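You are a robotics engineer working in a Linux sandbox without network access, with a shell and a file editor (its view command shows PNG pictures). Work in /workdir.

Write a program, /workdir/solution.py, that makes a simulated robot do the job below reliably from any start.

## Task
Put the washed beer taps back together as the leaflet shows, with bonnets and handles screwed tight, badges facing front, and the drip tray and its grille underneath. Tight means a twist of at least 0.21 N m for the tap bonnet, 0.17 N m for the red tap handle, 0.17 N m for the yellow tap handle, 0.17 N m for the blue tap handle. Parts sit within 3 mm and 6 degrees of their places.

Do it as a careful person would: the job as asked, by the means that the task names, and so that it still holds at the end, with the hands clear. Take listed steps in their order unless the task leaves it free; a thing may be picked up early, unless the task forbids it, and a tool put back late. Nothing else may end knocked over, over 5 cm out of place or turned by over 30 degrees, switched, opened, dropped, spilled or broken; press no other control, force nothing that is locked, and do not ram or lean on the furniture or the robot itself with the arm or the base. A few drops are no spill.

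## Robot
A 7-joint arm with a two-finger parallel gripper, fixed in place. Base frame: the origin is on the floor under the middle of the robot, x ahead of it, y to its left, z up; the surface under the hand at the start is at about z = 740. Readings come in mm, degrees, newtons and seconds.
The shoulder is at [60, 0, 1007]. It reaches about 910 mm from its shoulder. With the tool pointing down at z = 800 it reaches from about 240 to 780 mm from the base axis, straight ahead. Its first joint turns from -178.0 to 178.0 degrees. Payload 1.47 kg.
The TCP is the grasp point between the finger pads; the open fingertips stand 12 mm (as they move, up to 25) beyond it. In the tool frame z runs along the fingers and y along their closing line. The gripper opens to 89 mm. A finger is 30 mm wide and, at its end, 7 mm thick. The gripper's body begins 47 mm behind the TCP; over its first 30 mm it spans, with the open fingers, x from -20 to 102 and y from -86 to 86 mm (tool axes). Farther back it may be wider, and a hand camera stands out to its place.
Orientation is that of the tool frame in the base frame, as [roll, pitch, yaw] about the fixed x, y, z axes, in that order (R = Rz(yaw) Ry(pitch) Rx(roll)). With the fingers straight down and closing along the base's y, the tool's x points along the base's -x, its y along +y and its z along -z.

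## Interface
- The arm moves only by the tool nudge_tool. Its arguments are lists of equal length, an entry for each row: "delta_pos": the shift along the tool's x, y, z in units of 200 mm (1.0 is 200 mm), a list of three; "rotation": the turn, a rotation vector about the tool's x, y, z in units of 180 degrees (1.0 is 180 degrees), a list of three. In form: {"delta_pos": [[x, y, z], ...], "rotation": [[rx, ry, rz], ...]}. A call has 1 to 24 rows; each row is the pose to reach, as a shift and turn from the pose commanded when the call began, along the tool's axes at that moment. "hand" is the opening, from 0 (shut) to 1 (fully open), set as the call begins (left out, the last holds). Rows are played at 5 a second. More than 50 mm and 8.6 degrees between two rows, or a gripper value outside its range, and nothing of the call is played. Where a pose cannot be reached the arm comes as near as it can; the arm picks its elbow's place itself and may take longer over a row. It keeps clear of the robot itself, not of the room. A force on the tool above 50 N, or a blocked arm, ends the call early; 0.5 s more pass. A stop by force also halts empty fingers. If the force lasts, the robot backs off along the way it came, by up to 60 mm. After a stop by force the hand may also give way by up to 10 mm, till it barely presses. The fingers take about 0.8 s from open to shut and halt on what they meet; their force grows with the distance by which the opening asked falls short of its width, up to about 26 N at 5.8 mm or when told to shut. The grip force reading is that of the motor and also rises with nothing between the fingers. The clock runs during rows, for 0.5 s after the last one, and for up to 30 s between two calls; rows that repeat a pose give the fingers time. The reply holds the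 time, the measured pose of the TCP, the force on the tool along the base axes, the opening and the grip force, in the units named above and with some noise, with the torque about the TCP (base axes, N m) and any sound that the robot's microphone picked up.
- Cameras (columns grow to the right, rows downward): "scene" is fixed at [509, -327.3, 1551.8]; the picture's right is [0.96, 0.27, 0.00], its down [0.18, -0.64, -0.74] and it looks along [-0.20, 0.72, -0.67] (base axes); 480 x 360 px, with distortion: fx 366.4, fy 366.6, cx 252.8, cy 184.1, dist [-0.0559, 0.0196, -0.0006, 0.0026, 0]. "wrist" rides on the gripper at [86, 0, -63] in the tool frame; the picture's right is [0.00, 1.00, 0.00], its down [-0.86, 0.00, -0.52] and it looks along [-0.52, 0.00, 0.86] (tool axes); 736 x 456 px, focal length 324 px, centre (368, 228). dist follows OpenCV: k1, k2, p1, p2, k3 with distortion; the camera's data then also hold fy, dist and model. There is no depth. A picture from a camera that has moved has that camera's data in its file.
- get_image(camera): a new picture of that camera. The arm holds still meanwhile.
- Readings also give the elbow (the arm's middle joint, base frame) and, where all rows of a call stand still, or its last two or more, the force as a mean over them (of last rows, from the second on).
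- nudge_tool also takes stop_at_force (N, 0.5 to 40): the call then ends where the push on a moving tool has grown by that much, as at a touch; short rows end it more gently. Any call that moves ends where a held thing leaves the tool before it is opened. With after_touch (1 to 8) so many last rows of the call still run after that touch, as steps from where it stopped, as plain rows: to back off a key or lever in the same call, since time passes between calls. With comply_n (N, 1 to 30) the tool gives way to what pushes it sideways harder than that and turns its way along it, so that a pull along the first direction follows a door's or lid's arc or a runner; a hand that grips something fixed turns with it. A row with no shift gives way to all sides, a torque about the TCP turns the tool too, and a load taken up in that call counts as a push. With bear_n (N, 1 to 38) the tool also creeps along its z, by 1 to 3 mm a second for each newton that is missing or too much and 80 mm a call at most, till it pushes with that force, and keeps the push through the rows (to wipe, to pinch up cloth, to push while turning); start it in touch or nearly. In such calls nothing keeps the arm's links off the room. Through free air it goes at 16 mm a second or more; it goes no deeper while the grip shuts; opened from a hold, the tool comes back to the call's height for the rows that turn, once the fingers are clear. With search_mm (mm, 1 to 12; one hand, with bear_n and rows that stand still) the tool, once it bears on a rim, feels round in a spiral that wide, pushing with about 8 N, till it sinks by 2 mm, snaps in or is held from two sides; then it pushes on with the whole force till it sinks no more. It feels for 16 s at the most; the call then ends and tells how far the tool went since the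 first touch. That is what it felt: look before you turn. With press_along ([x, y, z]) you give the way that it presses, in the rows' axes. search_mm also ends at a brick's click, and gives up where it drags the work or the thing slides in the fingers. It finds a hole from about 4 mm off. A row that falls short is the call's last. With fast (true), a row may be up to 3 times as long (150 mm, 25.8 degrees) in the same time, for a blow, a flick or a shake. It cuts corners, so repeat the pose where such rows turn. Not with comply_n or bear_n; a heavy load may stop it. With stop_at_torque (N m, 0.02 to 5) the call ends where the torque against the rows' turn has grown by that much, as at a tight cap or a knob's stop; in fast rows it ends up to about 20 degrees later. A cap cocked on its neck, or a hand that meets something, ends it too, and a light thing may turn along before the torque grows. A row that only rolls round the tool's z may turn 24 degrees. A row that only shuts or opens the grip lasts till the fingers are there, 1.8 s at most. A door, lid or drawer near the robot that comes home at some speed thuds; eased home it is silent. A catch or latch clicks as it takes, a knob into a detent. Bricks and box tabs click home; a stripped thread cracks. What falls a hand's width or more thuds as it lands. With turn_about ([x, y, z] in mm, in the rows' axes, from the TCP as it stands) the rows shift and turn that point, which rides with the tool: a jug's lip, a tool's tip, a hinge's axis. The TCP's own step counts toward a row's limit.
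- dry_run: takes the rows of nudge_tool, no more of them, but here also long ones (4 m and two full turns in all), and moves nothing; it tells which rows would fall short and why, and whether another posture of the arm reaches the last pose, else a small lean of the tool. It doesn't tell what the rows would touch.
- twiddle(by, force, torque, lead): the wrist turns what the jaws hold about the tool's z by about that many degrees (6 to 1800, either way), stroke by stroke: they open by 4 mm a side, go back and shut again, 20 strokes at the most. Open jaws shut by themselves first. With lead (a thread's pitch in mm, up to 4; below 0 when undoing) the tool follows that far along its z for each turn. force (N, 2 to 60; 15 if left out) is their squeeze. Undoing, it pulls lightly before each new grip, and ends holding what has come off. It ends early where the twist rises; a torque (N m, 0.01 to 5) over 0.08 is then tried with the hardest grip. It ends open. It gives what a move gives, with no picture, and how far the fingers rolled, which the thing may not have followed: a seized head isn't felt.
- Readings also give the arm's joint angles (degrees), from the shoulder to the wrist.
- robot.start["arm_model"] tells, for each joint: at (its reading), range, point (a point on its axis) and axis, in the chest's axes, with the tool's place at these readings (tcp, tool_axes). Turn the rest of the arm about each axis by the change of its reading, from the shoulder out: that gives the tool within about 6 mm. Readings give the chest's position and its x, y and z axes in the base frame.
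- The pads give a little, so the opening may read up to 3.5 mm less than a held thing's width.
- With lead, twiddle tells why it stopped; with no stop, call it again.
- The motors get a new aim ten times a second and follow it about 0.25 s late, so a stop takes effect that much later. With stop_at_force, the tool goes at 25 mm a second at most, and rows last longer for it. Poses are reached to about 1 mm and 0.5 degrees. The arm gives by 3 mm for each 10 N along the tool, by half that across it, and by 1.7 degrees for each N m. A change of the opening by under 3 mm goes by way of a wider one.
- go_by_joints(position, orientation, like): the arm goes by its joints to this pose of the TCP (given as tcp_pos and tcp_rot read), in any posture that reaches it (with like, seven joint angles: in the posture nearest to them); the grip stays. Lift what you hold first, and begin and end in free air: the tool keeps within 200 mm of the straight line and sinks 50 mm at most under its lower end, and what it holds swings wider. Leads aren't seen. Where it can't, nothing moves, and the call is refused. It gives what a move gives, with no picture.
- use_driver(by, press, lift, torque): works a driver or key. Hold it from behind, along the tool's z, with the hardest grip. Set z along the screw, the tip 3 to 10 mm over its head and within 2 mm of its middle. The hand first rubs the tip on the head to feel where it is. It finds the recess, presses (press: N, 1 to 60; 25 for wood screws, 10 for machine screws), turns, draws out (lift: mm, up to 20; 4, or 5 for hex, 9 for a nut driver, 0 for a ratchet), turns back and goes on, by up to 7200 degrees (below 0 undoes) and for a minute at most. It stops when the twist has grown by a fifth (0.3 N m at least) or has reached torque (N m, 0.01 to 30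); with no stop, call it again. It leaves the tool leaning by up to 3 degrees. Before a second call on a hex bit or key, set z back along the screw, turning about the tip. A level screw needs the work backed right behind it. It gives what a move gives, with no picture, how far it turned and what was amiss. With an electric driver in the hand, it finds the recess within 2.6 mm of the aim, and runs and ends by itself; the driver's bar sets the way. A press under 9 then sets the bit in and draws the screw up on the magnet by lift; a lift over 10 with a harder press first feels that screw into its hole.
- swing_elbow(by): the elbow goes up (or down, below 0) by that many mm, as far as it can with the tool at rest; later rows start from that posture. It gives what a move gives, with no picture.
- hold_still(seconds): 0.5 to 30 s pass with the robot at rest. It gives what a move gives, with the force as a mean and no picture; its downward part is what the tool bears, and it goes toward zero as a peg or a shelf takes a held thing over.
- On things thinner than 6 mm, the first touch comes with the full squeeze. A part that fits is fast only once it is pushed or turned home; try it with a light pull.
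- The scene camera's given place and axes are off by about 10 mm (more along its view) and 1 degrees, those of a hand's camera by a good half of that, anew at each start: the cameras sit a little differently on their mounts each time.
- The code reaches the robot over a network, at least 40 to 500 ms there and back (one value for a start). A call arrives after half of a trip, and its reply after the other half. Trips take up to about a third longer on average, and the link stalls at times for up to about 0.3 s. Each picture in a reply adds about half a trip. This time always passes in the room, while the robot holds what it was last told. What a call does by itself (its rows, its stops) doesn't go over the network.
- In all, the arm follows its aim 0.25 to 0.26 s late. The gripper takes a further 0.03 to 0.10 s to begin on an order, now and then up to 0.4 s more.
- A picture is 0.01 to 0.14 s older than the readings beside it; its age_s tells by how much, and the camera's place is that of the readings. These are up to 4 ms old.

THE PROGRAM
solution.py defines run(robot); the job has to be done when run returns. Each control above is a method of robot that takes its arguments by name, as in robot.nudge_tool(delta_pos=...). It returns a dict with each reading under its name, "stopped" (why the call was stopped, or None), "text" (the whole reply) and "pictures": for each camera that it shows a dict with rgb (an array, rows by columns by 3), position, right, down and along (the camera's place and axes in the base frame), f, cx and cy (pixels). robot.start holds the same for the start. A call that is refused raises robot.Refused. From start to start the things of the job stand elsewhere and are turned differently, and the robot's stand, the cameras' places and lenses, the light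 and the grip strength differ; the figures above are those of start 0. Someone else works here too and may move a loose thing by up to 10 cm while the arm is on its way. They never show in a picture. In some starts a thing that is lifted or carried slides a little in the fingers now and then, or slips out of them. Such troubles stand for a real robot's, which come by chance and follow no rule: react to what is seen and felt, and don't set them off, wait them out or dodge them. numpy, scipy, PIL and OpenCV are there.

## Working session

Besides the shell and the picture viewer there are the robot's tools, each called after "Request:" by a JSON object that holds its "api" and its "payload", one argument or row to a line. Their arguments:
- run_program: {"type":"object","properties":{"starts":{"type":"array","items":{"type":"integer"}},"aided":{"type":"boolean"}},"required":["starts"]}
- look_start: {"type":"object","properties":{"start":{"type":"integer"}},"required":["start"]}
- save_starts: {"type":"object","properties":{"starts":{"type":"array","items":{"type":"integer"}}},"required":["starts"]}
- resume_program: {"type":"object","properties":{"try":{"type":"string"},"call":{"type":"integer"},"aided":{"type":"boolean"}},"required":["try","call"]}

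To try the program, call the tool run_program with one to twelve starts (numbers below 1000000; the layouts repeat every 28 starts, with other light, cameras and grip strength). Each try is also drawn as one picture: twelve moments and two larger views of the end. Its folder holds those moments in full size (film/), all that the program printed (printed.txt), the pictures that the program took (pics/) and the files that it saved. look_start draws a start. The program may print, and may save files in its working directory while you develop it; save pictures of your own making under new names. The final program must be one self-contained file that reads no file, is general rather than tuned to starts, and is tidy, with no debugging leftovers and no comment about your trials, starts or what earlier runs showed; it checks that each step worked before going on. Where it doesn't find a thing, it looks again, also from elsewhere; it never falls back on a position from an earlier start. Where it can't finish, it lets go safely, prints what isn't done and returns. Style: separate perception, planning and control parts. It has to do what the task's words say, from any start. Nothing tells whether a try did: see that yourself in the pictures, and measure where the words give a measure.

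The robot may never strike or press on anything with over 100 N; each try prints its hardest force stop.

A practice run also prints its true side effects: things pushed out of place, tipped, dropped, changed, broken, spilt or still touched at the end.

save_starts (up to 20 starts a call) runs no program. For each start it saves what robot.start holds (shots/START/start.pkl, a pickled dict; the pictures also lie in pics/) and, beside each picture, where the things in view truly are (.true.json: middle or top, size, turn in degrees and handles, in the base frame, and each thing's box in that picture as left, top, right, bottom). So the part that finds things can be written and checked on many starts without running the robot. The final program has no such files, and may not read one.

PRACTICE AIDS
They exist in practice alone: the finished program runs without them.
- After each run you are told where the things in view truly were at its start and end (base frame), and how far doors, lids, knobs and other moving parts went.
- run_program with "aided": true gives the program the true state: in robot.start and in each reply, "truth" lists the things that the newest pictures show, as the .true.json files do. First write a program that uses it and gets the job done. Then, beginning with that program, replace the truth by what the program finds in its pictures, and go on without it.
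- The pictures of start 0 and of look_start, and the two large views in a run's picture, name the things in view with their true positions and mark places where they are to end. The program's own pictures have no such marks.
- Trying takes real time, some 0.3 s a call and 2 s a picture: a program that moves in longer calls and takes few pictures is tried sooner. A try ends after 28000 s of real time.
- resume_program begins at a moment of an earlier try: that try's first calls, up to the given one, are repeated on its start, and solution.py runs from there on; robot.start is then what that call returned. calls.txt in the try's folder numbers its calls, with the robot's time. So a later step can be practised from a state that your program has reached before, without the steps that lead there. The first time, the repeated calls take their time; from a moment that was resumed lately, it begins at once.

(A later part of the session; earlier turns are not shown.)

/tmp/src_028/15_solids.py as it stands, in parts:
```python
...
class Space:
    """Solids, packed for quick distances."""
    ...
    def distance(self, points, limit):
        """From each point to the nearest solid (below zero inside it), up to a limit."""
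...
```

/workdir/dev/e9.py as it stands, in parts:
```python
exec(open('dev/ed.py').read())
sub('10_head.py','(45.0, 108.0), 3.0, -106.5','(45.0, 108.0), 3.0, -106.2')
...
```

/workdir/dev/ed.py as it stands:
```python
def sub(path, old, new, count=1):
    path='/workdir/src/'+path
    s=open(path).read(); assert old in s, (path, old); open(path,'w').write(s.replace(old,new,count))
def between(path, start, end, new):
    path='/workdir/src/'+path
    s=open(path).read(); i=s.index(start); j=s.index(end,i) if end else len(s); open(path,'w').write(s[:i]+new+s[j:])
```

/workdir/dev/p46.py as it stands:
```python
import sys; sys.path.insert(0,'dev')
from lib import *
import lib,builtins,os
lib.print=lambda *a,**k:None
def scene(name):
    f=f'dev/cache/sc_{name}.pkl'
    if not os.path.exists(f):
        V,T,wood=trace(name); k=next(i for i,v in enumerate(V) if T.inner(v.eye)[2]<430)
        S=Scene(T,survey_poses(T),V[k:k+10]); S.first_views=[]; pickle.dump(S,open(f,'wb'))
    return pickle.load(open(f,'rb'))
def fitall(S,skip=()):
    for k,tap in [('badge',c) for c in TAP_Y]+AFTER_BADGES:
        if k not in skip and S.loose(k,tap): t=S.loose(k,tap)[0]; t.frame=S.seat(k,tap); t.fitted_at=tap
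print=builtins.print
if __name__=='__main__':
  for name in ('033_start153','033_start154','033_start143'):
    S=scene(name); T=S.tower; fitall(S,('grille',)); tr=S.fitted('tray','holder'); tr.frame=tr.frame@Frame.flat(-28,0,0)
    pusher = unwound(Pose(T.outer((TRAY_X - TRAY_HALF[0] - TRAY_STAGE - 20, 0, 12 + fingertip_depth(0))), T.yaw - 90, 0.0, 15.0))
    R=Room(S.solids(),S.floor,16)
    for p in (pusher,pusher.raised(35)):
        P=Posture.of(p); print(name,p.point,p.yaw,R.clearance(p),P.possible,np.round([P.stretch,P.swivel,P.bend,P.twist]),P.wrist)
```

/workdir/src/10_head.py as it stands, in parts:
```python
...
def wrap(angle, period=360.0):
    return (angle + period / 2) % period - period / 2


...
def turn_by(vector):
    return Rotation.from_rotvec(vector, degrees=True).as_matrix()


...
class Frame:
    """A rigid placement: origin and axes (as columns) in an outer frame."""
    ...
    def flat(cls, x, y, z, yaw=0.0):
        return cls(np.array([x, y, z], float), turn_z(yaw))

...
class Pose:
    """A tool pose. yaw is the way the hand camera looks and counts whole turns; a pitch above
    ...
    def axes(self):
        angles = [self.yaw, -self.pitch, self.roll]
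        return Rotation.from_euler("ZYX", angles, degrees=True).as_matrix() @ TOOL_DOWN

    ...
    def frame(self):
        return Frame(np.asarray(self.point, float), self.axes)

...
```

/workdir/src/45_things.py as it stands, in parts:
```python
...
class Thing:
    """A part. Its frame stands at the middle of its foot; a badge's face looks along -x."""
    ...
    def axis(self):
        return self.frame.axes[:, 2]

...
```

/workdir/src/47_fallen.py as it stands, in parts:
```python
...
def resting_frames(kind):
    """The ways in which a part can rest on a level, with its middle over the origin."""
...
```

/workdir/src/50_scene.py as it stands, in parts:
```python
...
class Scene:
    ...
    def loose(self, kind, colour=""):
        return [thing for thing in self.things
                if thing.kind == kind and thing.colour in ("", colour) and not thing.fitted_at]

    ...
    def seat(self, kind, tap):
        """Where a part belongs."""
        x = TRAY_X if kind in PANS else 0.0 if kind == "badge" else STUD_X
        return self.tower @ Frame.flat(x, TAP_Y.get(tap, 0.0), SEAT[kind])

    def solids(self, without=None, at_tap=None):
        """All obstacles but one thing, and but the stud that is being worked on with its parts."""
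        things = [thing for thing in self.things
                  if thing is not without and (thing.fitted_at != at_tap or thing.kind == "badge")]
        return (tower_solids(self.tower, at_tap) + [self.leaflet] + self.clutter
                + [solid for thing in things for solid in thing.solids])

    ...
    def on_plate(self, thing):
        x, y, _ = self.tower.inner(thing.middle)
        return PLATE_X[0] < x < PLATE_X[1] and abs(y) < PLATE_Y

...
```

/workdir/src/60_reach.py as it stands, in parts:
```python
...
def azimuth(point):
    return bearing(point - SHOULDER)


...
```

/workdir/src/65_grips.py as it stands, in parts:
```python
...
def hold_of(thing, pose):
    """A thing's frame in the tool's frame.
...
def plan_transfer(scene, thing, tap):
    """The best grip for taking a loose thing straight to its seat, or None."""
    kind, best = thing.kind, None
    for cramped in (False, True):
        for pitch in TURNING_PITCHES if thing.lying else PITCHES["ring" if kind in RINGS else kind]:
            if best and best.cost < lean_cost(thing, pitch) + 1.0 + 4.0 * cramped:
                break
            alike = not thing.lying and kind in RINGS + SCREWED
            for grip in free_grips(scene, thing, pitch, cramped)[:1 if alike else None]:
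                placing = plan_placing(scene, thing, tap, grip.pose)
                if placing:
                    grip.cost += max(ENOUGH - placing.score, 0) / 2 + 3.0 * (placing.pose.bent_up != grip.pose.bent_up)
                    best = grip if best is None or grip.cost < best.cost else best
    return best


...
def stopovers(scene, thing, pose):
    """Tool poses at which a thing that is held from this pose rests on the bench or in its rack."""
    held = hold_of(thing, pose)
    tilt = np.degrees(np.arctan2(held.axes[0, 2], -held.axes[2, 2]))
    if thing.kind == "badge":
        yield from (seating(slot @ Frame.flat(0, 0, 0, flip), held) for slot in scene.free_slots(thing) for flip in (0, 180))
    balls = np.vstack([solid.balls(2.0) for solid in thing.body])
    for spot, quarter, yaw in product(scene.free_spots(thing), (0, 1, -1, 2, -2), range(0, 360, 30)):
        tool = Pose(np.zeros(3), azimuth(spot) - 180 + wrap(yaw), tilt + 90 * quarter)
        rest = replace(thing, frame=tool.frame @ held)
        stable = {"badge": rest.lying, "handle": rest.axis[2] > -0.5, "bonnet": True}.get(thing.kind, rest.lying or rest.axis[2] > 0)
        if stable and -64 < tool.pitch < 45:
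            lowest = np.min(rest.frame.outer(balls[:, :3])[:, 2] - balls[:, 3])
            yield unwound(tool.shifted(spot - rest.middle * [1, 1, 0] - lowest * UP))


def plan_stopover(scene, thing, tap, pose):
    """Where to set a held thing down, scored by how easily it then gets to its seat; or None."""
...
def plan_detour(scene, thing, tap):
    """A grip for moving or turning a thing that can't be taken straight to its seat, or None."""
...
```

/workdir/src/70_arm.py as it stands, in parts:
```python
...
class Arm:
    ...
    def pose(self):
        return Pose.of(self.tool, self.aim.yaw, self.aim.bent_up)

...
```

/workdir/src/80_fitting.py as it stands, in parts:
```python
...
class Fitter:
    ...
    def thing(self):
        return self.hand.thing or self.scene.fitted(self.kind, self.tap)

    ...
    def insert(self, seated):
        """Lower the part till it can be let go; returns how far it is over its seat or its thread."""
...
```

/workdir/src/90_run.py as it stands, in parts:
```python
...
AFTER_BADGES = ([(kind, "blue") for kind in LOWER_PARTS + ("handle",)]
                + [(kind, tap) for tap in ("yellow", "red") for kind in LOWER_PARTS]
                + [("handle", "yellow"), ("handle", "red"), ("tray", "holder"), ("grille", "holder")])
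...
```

View /workdir/v/a.png

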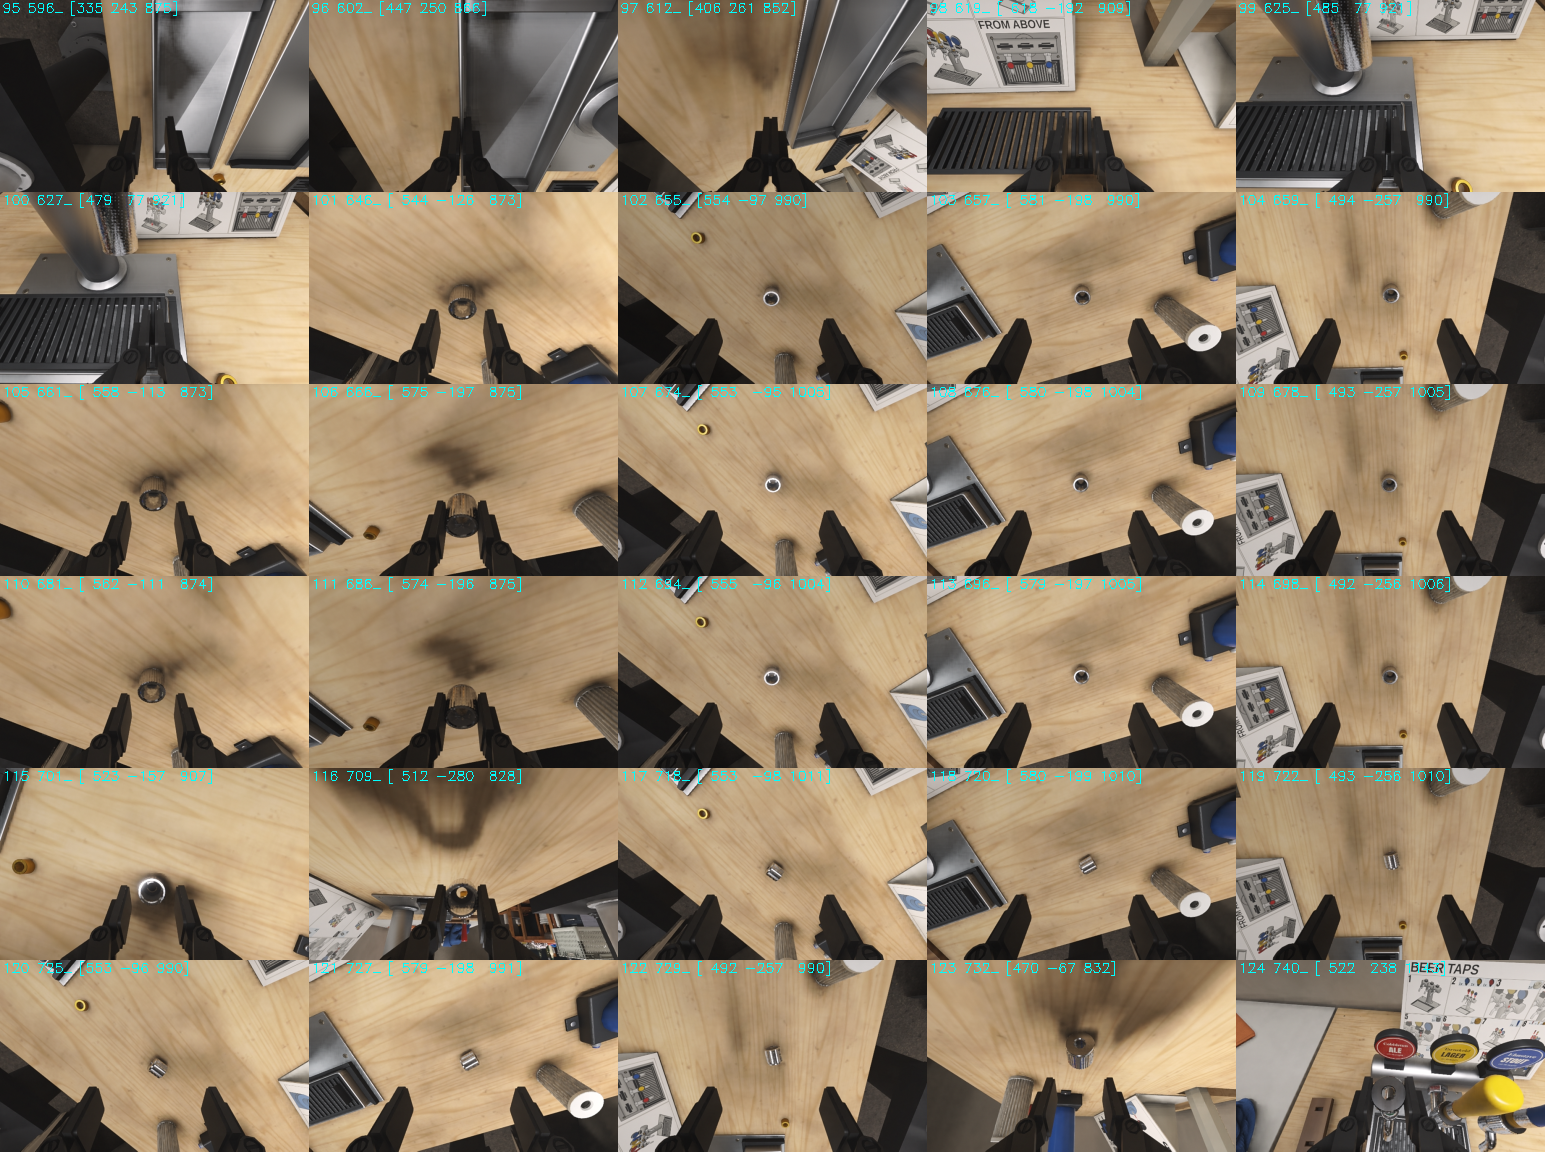

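```bash
cd /workdir; cat > dev/p59.py <<'E'
import sys; sys.path.insert(0,'dev')
from p46 import *
for name,ax in (('up',np.eye(3)),('down',turn_by([180,0,0])),('lie',turn_by([0,90,0]))):
  for p in (-40,20):
    b=Thing('bonnet',Frame(np.zeros(3),ax)); pose=Pose(np.zeros(3),0,p); held=hold_of(b,pose)
    tilt=np.degrees(np.arctan2(held.axes[0,2],-held.axes[2,2]))
    print(name,p,round(tilt),[(Pose(np.zeros(3),0,s*tilt).frame@held).axes[:,2] for s in (1,-1)])
E
python3 dev/p59.py; grep -n "tilt" src/65_grips.py; grep -n "tilt = " src_v1/*.py dev/*.py | head
```

```text
up -40 40 [array([-0.98,  0.  ,  0.17]), array([-0.,  0.,  1.])]
up 20 -20 [array([0.64, 0.  , 0.77]), array([0., 0., 1.])]
down -40 -140 [array([-0.98,  0.  ,  0.17]), array([0., 0., 1.])]
down 20 160 [array([0.64, 0.  , 0.77]), array([0., 0., 1.])]
lie -40 -50 [array([ 0.98,  0.  , -0.17]), array([0., 0., 1.])]
lie 20 -110 [array([-0.64,  0.  , -0.77]), array([-0.,  0.,  1.])]
97:    slants, tilt = [0], np.eye(3)
100:        tilt = Rotation.align_vectors([np.sign(thing.frame.axes[2, 0]) * thing.frame.axes[:, 0]], [UP])[0].as_matrix()
103:        yaw = bearing(thing.axis @ tilt) + slant + end
105:        found.append(Grip(unwound(Pose.of(Frame(spot, tilt) @ level.frame, 0.0)), width + 14 - 7 * cramped,
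266:    tilt = np.degrees(np.arctan2(held.axes[0, 2], -held.axes[2, 2]))
271:        tool = Pose(np.zeros(3), azimuth(spot) - 180 + wrap(yaw), tilt + 90 * quarter)
dev/fallback_035.py:1627:    slants, tilt = [0], np.eye(3)
dev/fallback_035.py:1630:        tilt = Rotation.align_vectors([np.sign(thing.frame.axes[2, 0]) * thing.frame.axes[:, 0]], [UP])[0].as_matrix()
dev/fallback_035.py:1796:    tilt = np.degrees(np.arctan2(held.axes[0, 2], -held.axes[2, 2]))
```

```bash
cd /workdir; cat > dev/e10.py <<'E'
exec(open('dev/ed.py').read())
sub('65_grips.py','tilt = np.degrees(np.arctan2(held.axes[0, 2], -held.axes[2, 2]))','upright = np.degrees(np.arctan2(-held.axes[0, 2], -held.axes[2, 2]))')
sub('65_grips.py','''(0, 1, -1, 2, -2), range(0, 360, 30)):
        tool = Pose(np.zeros(3), azimuth(spot) - 180 + wrap(yaw), tilt + 90 * quarter)''','''(0, 1, -1, 2), range(0, 360, 30)):
        tool = Pose(np.zeros(3), azimuth(spot) - 180 + wrap(yaw), wrap(upright + 90 * quarter))''')
sub('65_grips.py','''    kind, best = thing.kind, None
    for cramped in (False, True):
''','''    kind, best = thing.kind, None
    if kind == "bonnet" and thing.axis[2] < -0.7:
        return None
    for cramped in (False, True):
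''')
E
python3 dev/e10.py; cat > dev/p60.py <<'E'
import sys; sys.path.insert(0,'dev')
from p46 import *
import copy as cp
rng=np.random.default_rng(int(sys.argv[1])); N=int(sys.argv[2]); kinds=sys.argv[3].split(',')
names=['032_start4','033_start143','033_start147','034_start155','034_start159','034_start160','034_start165','034_start167','034_start176','034_start158']
for i in range(N):
    name=names[rng.integers(len(names))]; S=scene(name); T=S.tower
    order=[('badge',c) for c in ('red','blue','yellow')]+AFTER_BADGES
    kind=kinds[i%len(kinds)]; idx=rng.choice([k for k,(a,b) in enumerate(order) if a==kind])
    for k,tap in order[:idx]:
        if S.loose(k,tap): t=S.loose(k,tap)[0]; t.frame=S.seat(k,tap); t.fitted_at=tap
    tap=order[idx][1]
    if not S.loose(kind,tap): continue
    b=S.loose(kind,tap)[0]; rests=resting_frames(kind)
    rest=rests[-1] if kind=='bonnet' and rng.random()<0.3 else rests[rng.integers(len(rests))]
    sp=Space(S.solids(b))
    while True:
        x,y=rng.uniform(-260,40),rng.uniform(-300,200)
        best=None
        for z in (0,4.6):
            b.frame=T@Frame.flat(x,y,z)@rest
            balls=np.vstack([s.balls(3) for s in b.solids])
            if (sp.distance(balls[:,:3],10)-balls[:,3]).min()>-0.5 and (z==0 or S.on_plate(b)): best=z; break
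        if best is not None: break
    out=f"{name[4:]:9} {kind:6} {tap:6} ({x:.0f},{y:.0f},{z:.0f}) ax {np.round(b.axis@T.axes,1)}"; t0=time.time(); ok=False
    for step in range(4):
        g=plan_transfer(S,b,tap)
        if g: out+=f" -> TRANSFER p{g.pose.pitch:.0f} c{g.cost:.0f}"; ok=True; break
        g=plan_detour(S,b,tap)
        if not g: out+=' -> none'; break
        so=plan_stopover(S,b,tap,g.pose); b.frame=so.pose.frame@hold_of(b,g.pose)
        out+=f" -> p{g.pose.pitch:.0f}/{so.pose.pitch:.0f} az{b.axis[2]:.1f} s{so.score:.0f}"
    print('OK  ' if ok else 'FAIL',out,f'{time.time()-t0:.0f}s',flush=True)
E
rm -f dev/cache/sc_*.pkl; (timeout 560 python3 dev/p60.py 1 24 bonnet,handle > v/r1.txt 2>&1 &  sleep 100; timeout 460 python3 dev/p60.py 2 24 badge,seal,collar > v/r2.txt 2>&1; wait); cat v/r1.txt v/r2.txt
```

```text
FAIL start159  bonnet yellow (-137,-25,5) ax [1.  0.2 0. ] -> none 1s
OK   start143  handle blue   (-199,-169,0) ax [1.  0.1 0.1] -> TRANSFER p28 c1 0s
FAIL start4    bonnet red    (28,62,5) ax [ 0. -0. -1.] -> none 1s
OK   start147  handle yellow (-105,-242,0) ax [ 0.9 -0.4  0.1] -> p-0/3 az0.0 s-1 -> TRANSFER p28 c1 2s
OK   start147  bonnet yellow (-122,-269,0) ax [-0.7 -0.7  0. ] -> TRANSFER p-30 c3 1s
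OK   start159  handle yellow (-203,-259,0) ax [ 0.2 -1.   0.1] -> TRANSFER p28 c1 1s
FAIL start176  bonnet blue   (3,-64,5) ax [ 0.8 -0.6  0. ] -> none 1s
OK   start165  handle blue   (-83,-288,0) ax [ 0.9 -0.4  0.1] -> TRANSFER p28 c9 1s
OK   start4    bonnet yellow (-29,-194,0) ax [-0.3 -1.   0. ] -> TRANSFER p-30 c13 2s
OK   start176  handle red    (-53,-211,0) ax [-0.4  0.9  0.1] -> p-30/-27 az0.0 s-1 -> TRANSFER p28 c1 5s
OK   start4    bonnet yellow (-146,63,5) ax [ 0. -0. -1.] -> p-55/35 az0.0 s-4 -> TRANSFER p-45 c4 5s
OK   start155  handle yellow (-187,-172,0) ax [-0.5 -0.9  0.1] -> TRANSFER p-45 c1 1s
FAIL start155  bonnet blue   (-31,49,5) ax [-0. -0. -1.] -> none 2s
OK   start167  handle blue   (-110,-261,0) ax [0.8 0.6 0.1] -> TRANSFER p28 c5 2s
OK   start155  bonnet blue   (-24,-152,0) ax [-0. -0. -1.] -> p-62/28 az-0.0 s-5 -> TRANSFER p-45 c5 3s
OK   start159  handle red    (-102,-225,0) ax [ 0.2 -1.   0.1] -> TRANSFER p-55 c1 1s
OK   start4    bonnet red    (-40,-206,0) ax [ 0.1 -1.   0. ] -> TRANSFER p-55 c8 3s
FAIL start147  handle red    (-250,-207,0) ax [-0.8  0.6  0.1] -> none 1s
OK   start155  bonnet red    (-107,-228,0) ax [-0.8 -0.6  0. ] -> TRANSFER p28 c2 1s
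OK   start143  handle red    (-177,-233,0) ax [-0.2 -1.   0.1] -> TRANSFER p36 c1 1s
OK   start4    bonnet blue   (26,98,5) ax [ 0. -0. -1.] -> p-62/28 az0.0 s-5 -> TRANSFER p-45 c5 3s
OK   start155  handle red    (-182,-168,0) ax [-0.6 -0.8  0.1] -> TRANSFER p-45 c1 1s
OK   start176  bonnet red    (-78,-283,0) ax [ 0. -0. -1.] -> p-62/28 az-0.0 s-3 -> TRANSFER p-45 c3 4s
OK   start147  handle blue   (-144,-290,0) ax [-0.9  0.5  0.1] -> p-0/-3 az0.0 s-1 -> TRANSFER p-45 c1 5s
OK   start176  badge  red    (-130,35,5) ax [0.3 1.  0. ] -> TRANSFER p36 c15 2s
OK   start147  seal   red    (-27,-141,0) ax [0.3 1.  0. ] -> TRANSFER p-45 c8 1s
OK   start158  collar red    (-52,-246,0) ax [0.8 0.6 0. ] -> TRANSFER p-62 c0 0s
FAIL start159  badge  blue   (-105,-3,5) ax [0.3 1.  0. ] -> none 4s
FAIL start159  seal   red    (-11,-51,5) ax [0.8 0.6 0. ] -> none 1s
OK   start159  collar blue   (-195,-250,0) ax [-0.7  0.7  0. ] -> TRANSFER p28 c0 0s
FAIL start160  badge  red    (-9,-107,5) ax [-1.  -0.2  0. ] -> p36/36 az-0.0 s-50 -> p-55/-55 az0.0 s-50 -> p-55/34 az1.0 s-50 -> p20/20 az1.0 s-50 261s
OK   start167  seal   red    (-82,83,5) ax [0. 0. 1.] -> TRANSFER p-62 c16 7s
OK   start167  collar yellow (-208,-209,0) ax [0.5 0.9 0. ] -> TRANSFER p-45 c1 0s
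OK   start143  badge  yellow (-125,-56,5) ax [-0.3 -1.   0. ] -> p-62/28 az1.0 s-2 -> TRANSFER p-10 c2 16s
FAIL start165  seal   yellow (21,75,5) ax [-0.5  0.9  0. ] -> none 1s
FAIL start160  collar blue   (-75,-47,5) ax [-0.3  1.   0. ] -> none 1s
```

```bash
cd /workdir; ls; wc -l src/*; cat build.sh
```

```text
__pycache__
build.sh
dev
pics
runs
shots
solution.py
src
src_v1
start0
v
   157 src/10_head.py
    58 src/15_solids.py
   176 src/20_views.py
   201 src/30_outline.py
    84 src/40_tower.py
   260 src/45_things.py
   140 src/47_fallen.py
    69 src/48_room.py
   184 src/50_scene.py
   201 src/60_reach.py
   307 src/65_grips.py
   174 src/70_arm.py
   350 src/75_hand.py
   224 src/80_fitting.py
    71 src/90_run.py
  2656 total
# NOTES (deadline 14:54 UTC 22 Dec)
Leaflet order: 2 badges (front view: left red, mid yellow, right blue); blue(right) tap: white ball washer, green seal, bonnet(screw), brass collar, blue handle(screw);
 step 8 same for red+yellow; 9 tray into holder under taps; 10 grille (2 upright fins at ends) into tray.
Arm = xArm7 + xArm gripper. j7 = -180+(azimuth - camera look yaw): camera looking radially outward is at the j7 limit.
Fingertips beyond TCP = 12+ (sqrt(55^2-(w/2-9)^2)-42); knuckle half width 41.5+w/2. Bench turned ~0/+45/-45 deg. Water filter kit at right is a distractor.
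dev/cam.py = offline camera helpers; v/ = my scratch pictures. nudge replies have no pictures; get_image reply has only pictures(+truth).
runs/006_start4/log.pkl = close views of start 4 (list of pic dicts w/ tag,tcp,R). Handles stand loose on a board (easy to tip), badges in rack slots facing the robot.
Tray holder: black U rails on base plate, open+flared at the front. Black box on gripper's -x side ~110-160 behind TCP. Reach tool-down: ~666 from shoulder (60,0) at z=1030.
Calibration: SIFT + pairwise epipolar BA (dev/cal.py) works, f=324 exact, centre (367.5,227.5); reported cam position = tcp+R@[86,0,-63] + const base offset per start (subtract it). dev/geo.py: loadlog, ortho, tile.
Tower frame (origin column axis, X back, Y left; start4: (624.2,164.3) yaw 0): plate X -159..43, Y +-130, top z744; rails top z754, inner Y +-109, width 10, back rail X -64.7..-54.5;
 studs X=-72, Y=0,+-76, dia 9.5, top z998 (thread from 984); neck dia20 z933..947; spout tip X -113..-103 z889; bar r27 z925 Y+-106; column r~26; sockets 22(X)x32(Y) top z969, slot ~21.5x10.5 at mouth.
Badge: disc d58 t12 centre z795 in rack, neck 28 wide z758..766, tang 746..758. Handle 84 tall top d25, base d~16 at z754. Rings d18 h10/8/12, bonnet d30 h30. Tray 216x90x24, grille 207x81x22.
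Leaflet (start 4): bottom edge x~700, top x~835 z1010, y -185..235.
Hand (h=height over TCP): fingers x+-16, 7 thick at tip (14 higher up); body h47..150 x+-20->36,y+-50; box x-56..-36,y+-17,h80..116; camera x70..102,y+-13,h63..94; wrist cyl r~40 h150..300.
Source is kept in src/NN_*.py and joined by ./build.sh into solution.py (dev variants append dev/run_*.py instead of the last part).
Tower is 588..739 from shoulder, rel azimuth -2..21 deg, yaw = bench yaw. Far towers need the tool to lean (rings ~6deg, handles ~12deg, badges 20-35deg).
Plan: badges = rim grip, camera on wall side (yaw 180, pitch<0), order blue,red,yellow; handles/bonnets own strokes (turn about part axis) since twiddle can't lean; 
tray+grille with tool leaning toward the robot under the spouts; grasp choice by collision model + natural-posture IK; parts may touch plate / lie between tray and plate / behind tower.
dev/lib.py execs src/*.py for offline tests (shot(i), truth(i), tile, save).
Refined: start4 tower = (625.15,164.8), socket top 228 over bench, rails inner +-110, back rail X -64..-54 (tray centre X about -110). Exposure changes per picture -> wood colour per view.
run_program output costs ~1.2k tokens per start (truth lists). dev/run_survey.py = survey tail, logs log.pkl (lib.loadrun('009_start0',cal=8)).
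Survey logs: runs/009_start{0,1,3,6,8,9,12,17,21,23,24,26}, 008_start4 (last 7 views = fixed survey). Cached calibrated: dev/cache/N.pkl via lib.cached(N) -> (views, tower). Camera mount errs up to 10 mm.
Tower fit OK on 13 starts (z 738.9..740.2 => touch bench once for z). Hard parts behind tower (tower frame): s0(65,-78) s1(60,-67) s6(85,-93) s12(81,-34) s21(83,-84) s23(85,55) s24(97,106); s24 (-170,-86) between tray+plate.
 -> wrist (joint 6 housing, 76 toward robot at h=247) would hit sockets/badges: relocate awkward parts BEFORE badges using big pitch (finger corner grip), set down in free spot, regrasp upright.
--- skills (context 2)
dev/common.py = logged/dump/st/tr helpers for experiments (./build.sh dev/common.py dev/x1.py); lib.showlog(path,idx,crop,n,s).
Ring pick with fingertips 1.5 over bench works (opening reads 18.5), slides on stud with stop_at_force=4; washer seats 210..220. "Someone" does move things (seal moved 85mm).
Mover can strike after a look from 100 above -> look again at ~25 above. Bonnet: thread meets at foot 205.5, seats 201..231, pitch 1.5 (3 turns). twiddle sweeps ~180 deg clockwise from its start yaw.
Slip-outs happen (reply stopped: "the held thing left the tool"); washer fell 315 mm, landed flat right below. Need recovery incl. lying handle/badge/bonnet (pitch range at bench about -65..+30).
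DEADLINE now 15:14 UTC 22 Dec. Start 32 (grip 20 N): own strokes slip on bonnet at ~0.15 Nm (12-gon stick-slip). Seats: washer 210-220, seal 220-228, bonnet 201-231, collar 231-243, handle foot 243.
Rings that snag at stud top drop home on release. Red handle on blue stud did not engage a thread.
resume_program diverges when force stops were involved (relative rows) - avoid.
#!/bin/bash
# ./build.sh            -> the real program (dev lines stripped);  ./build.sh dev/x.py -> with a dev tail
cd /workdir
if [ $# -eq 0 ]; then cat src/*.py | grep -v -E "^\s*(note\(|spy\(|print\('      )" > solution.py; else cat src/*.py $@ > solution.py; fi
python3 -m py_compile solution.py && wc -l solution.py
```

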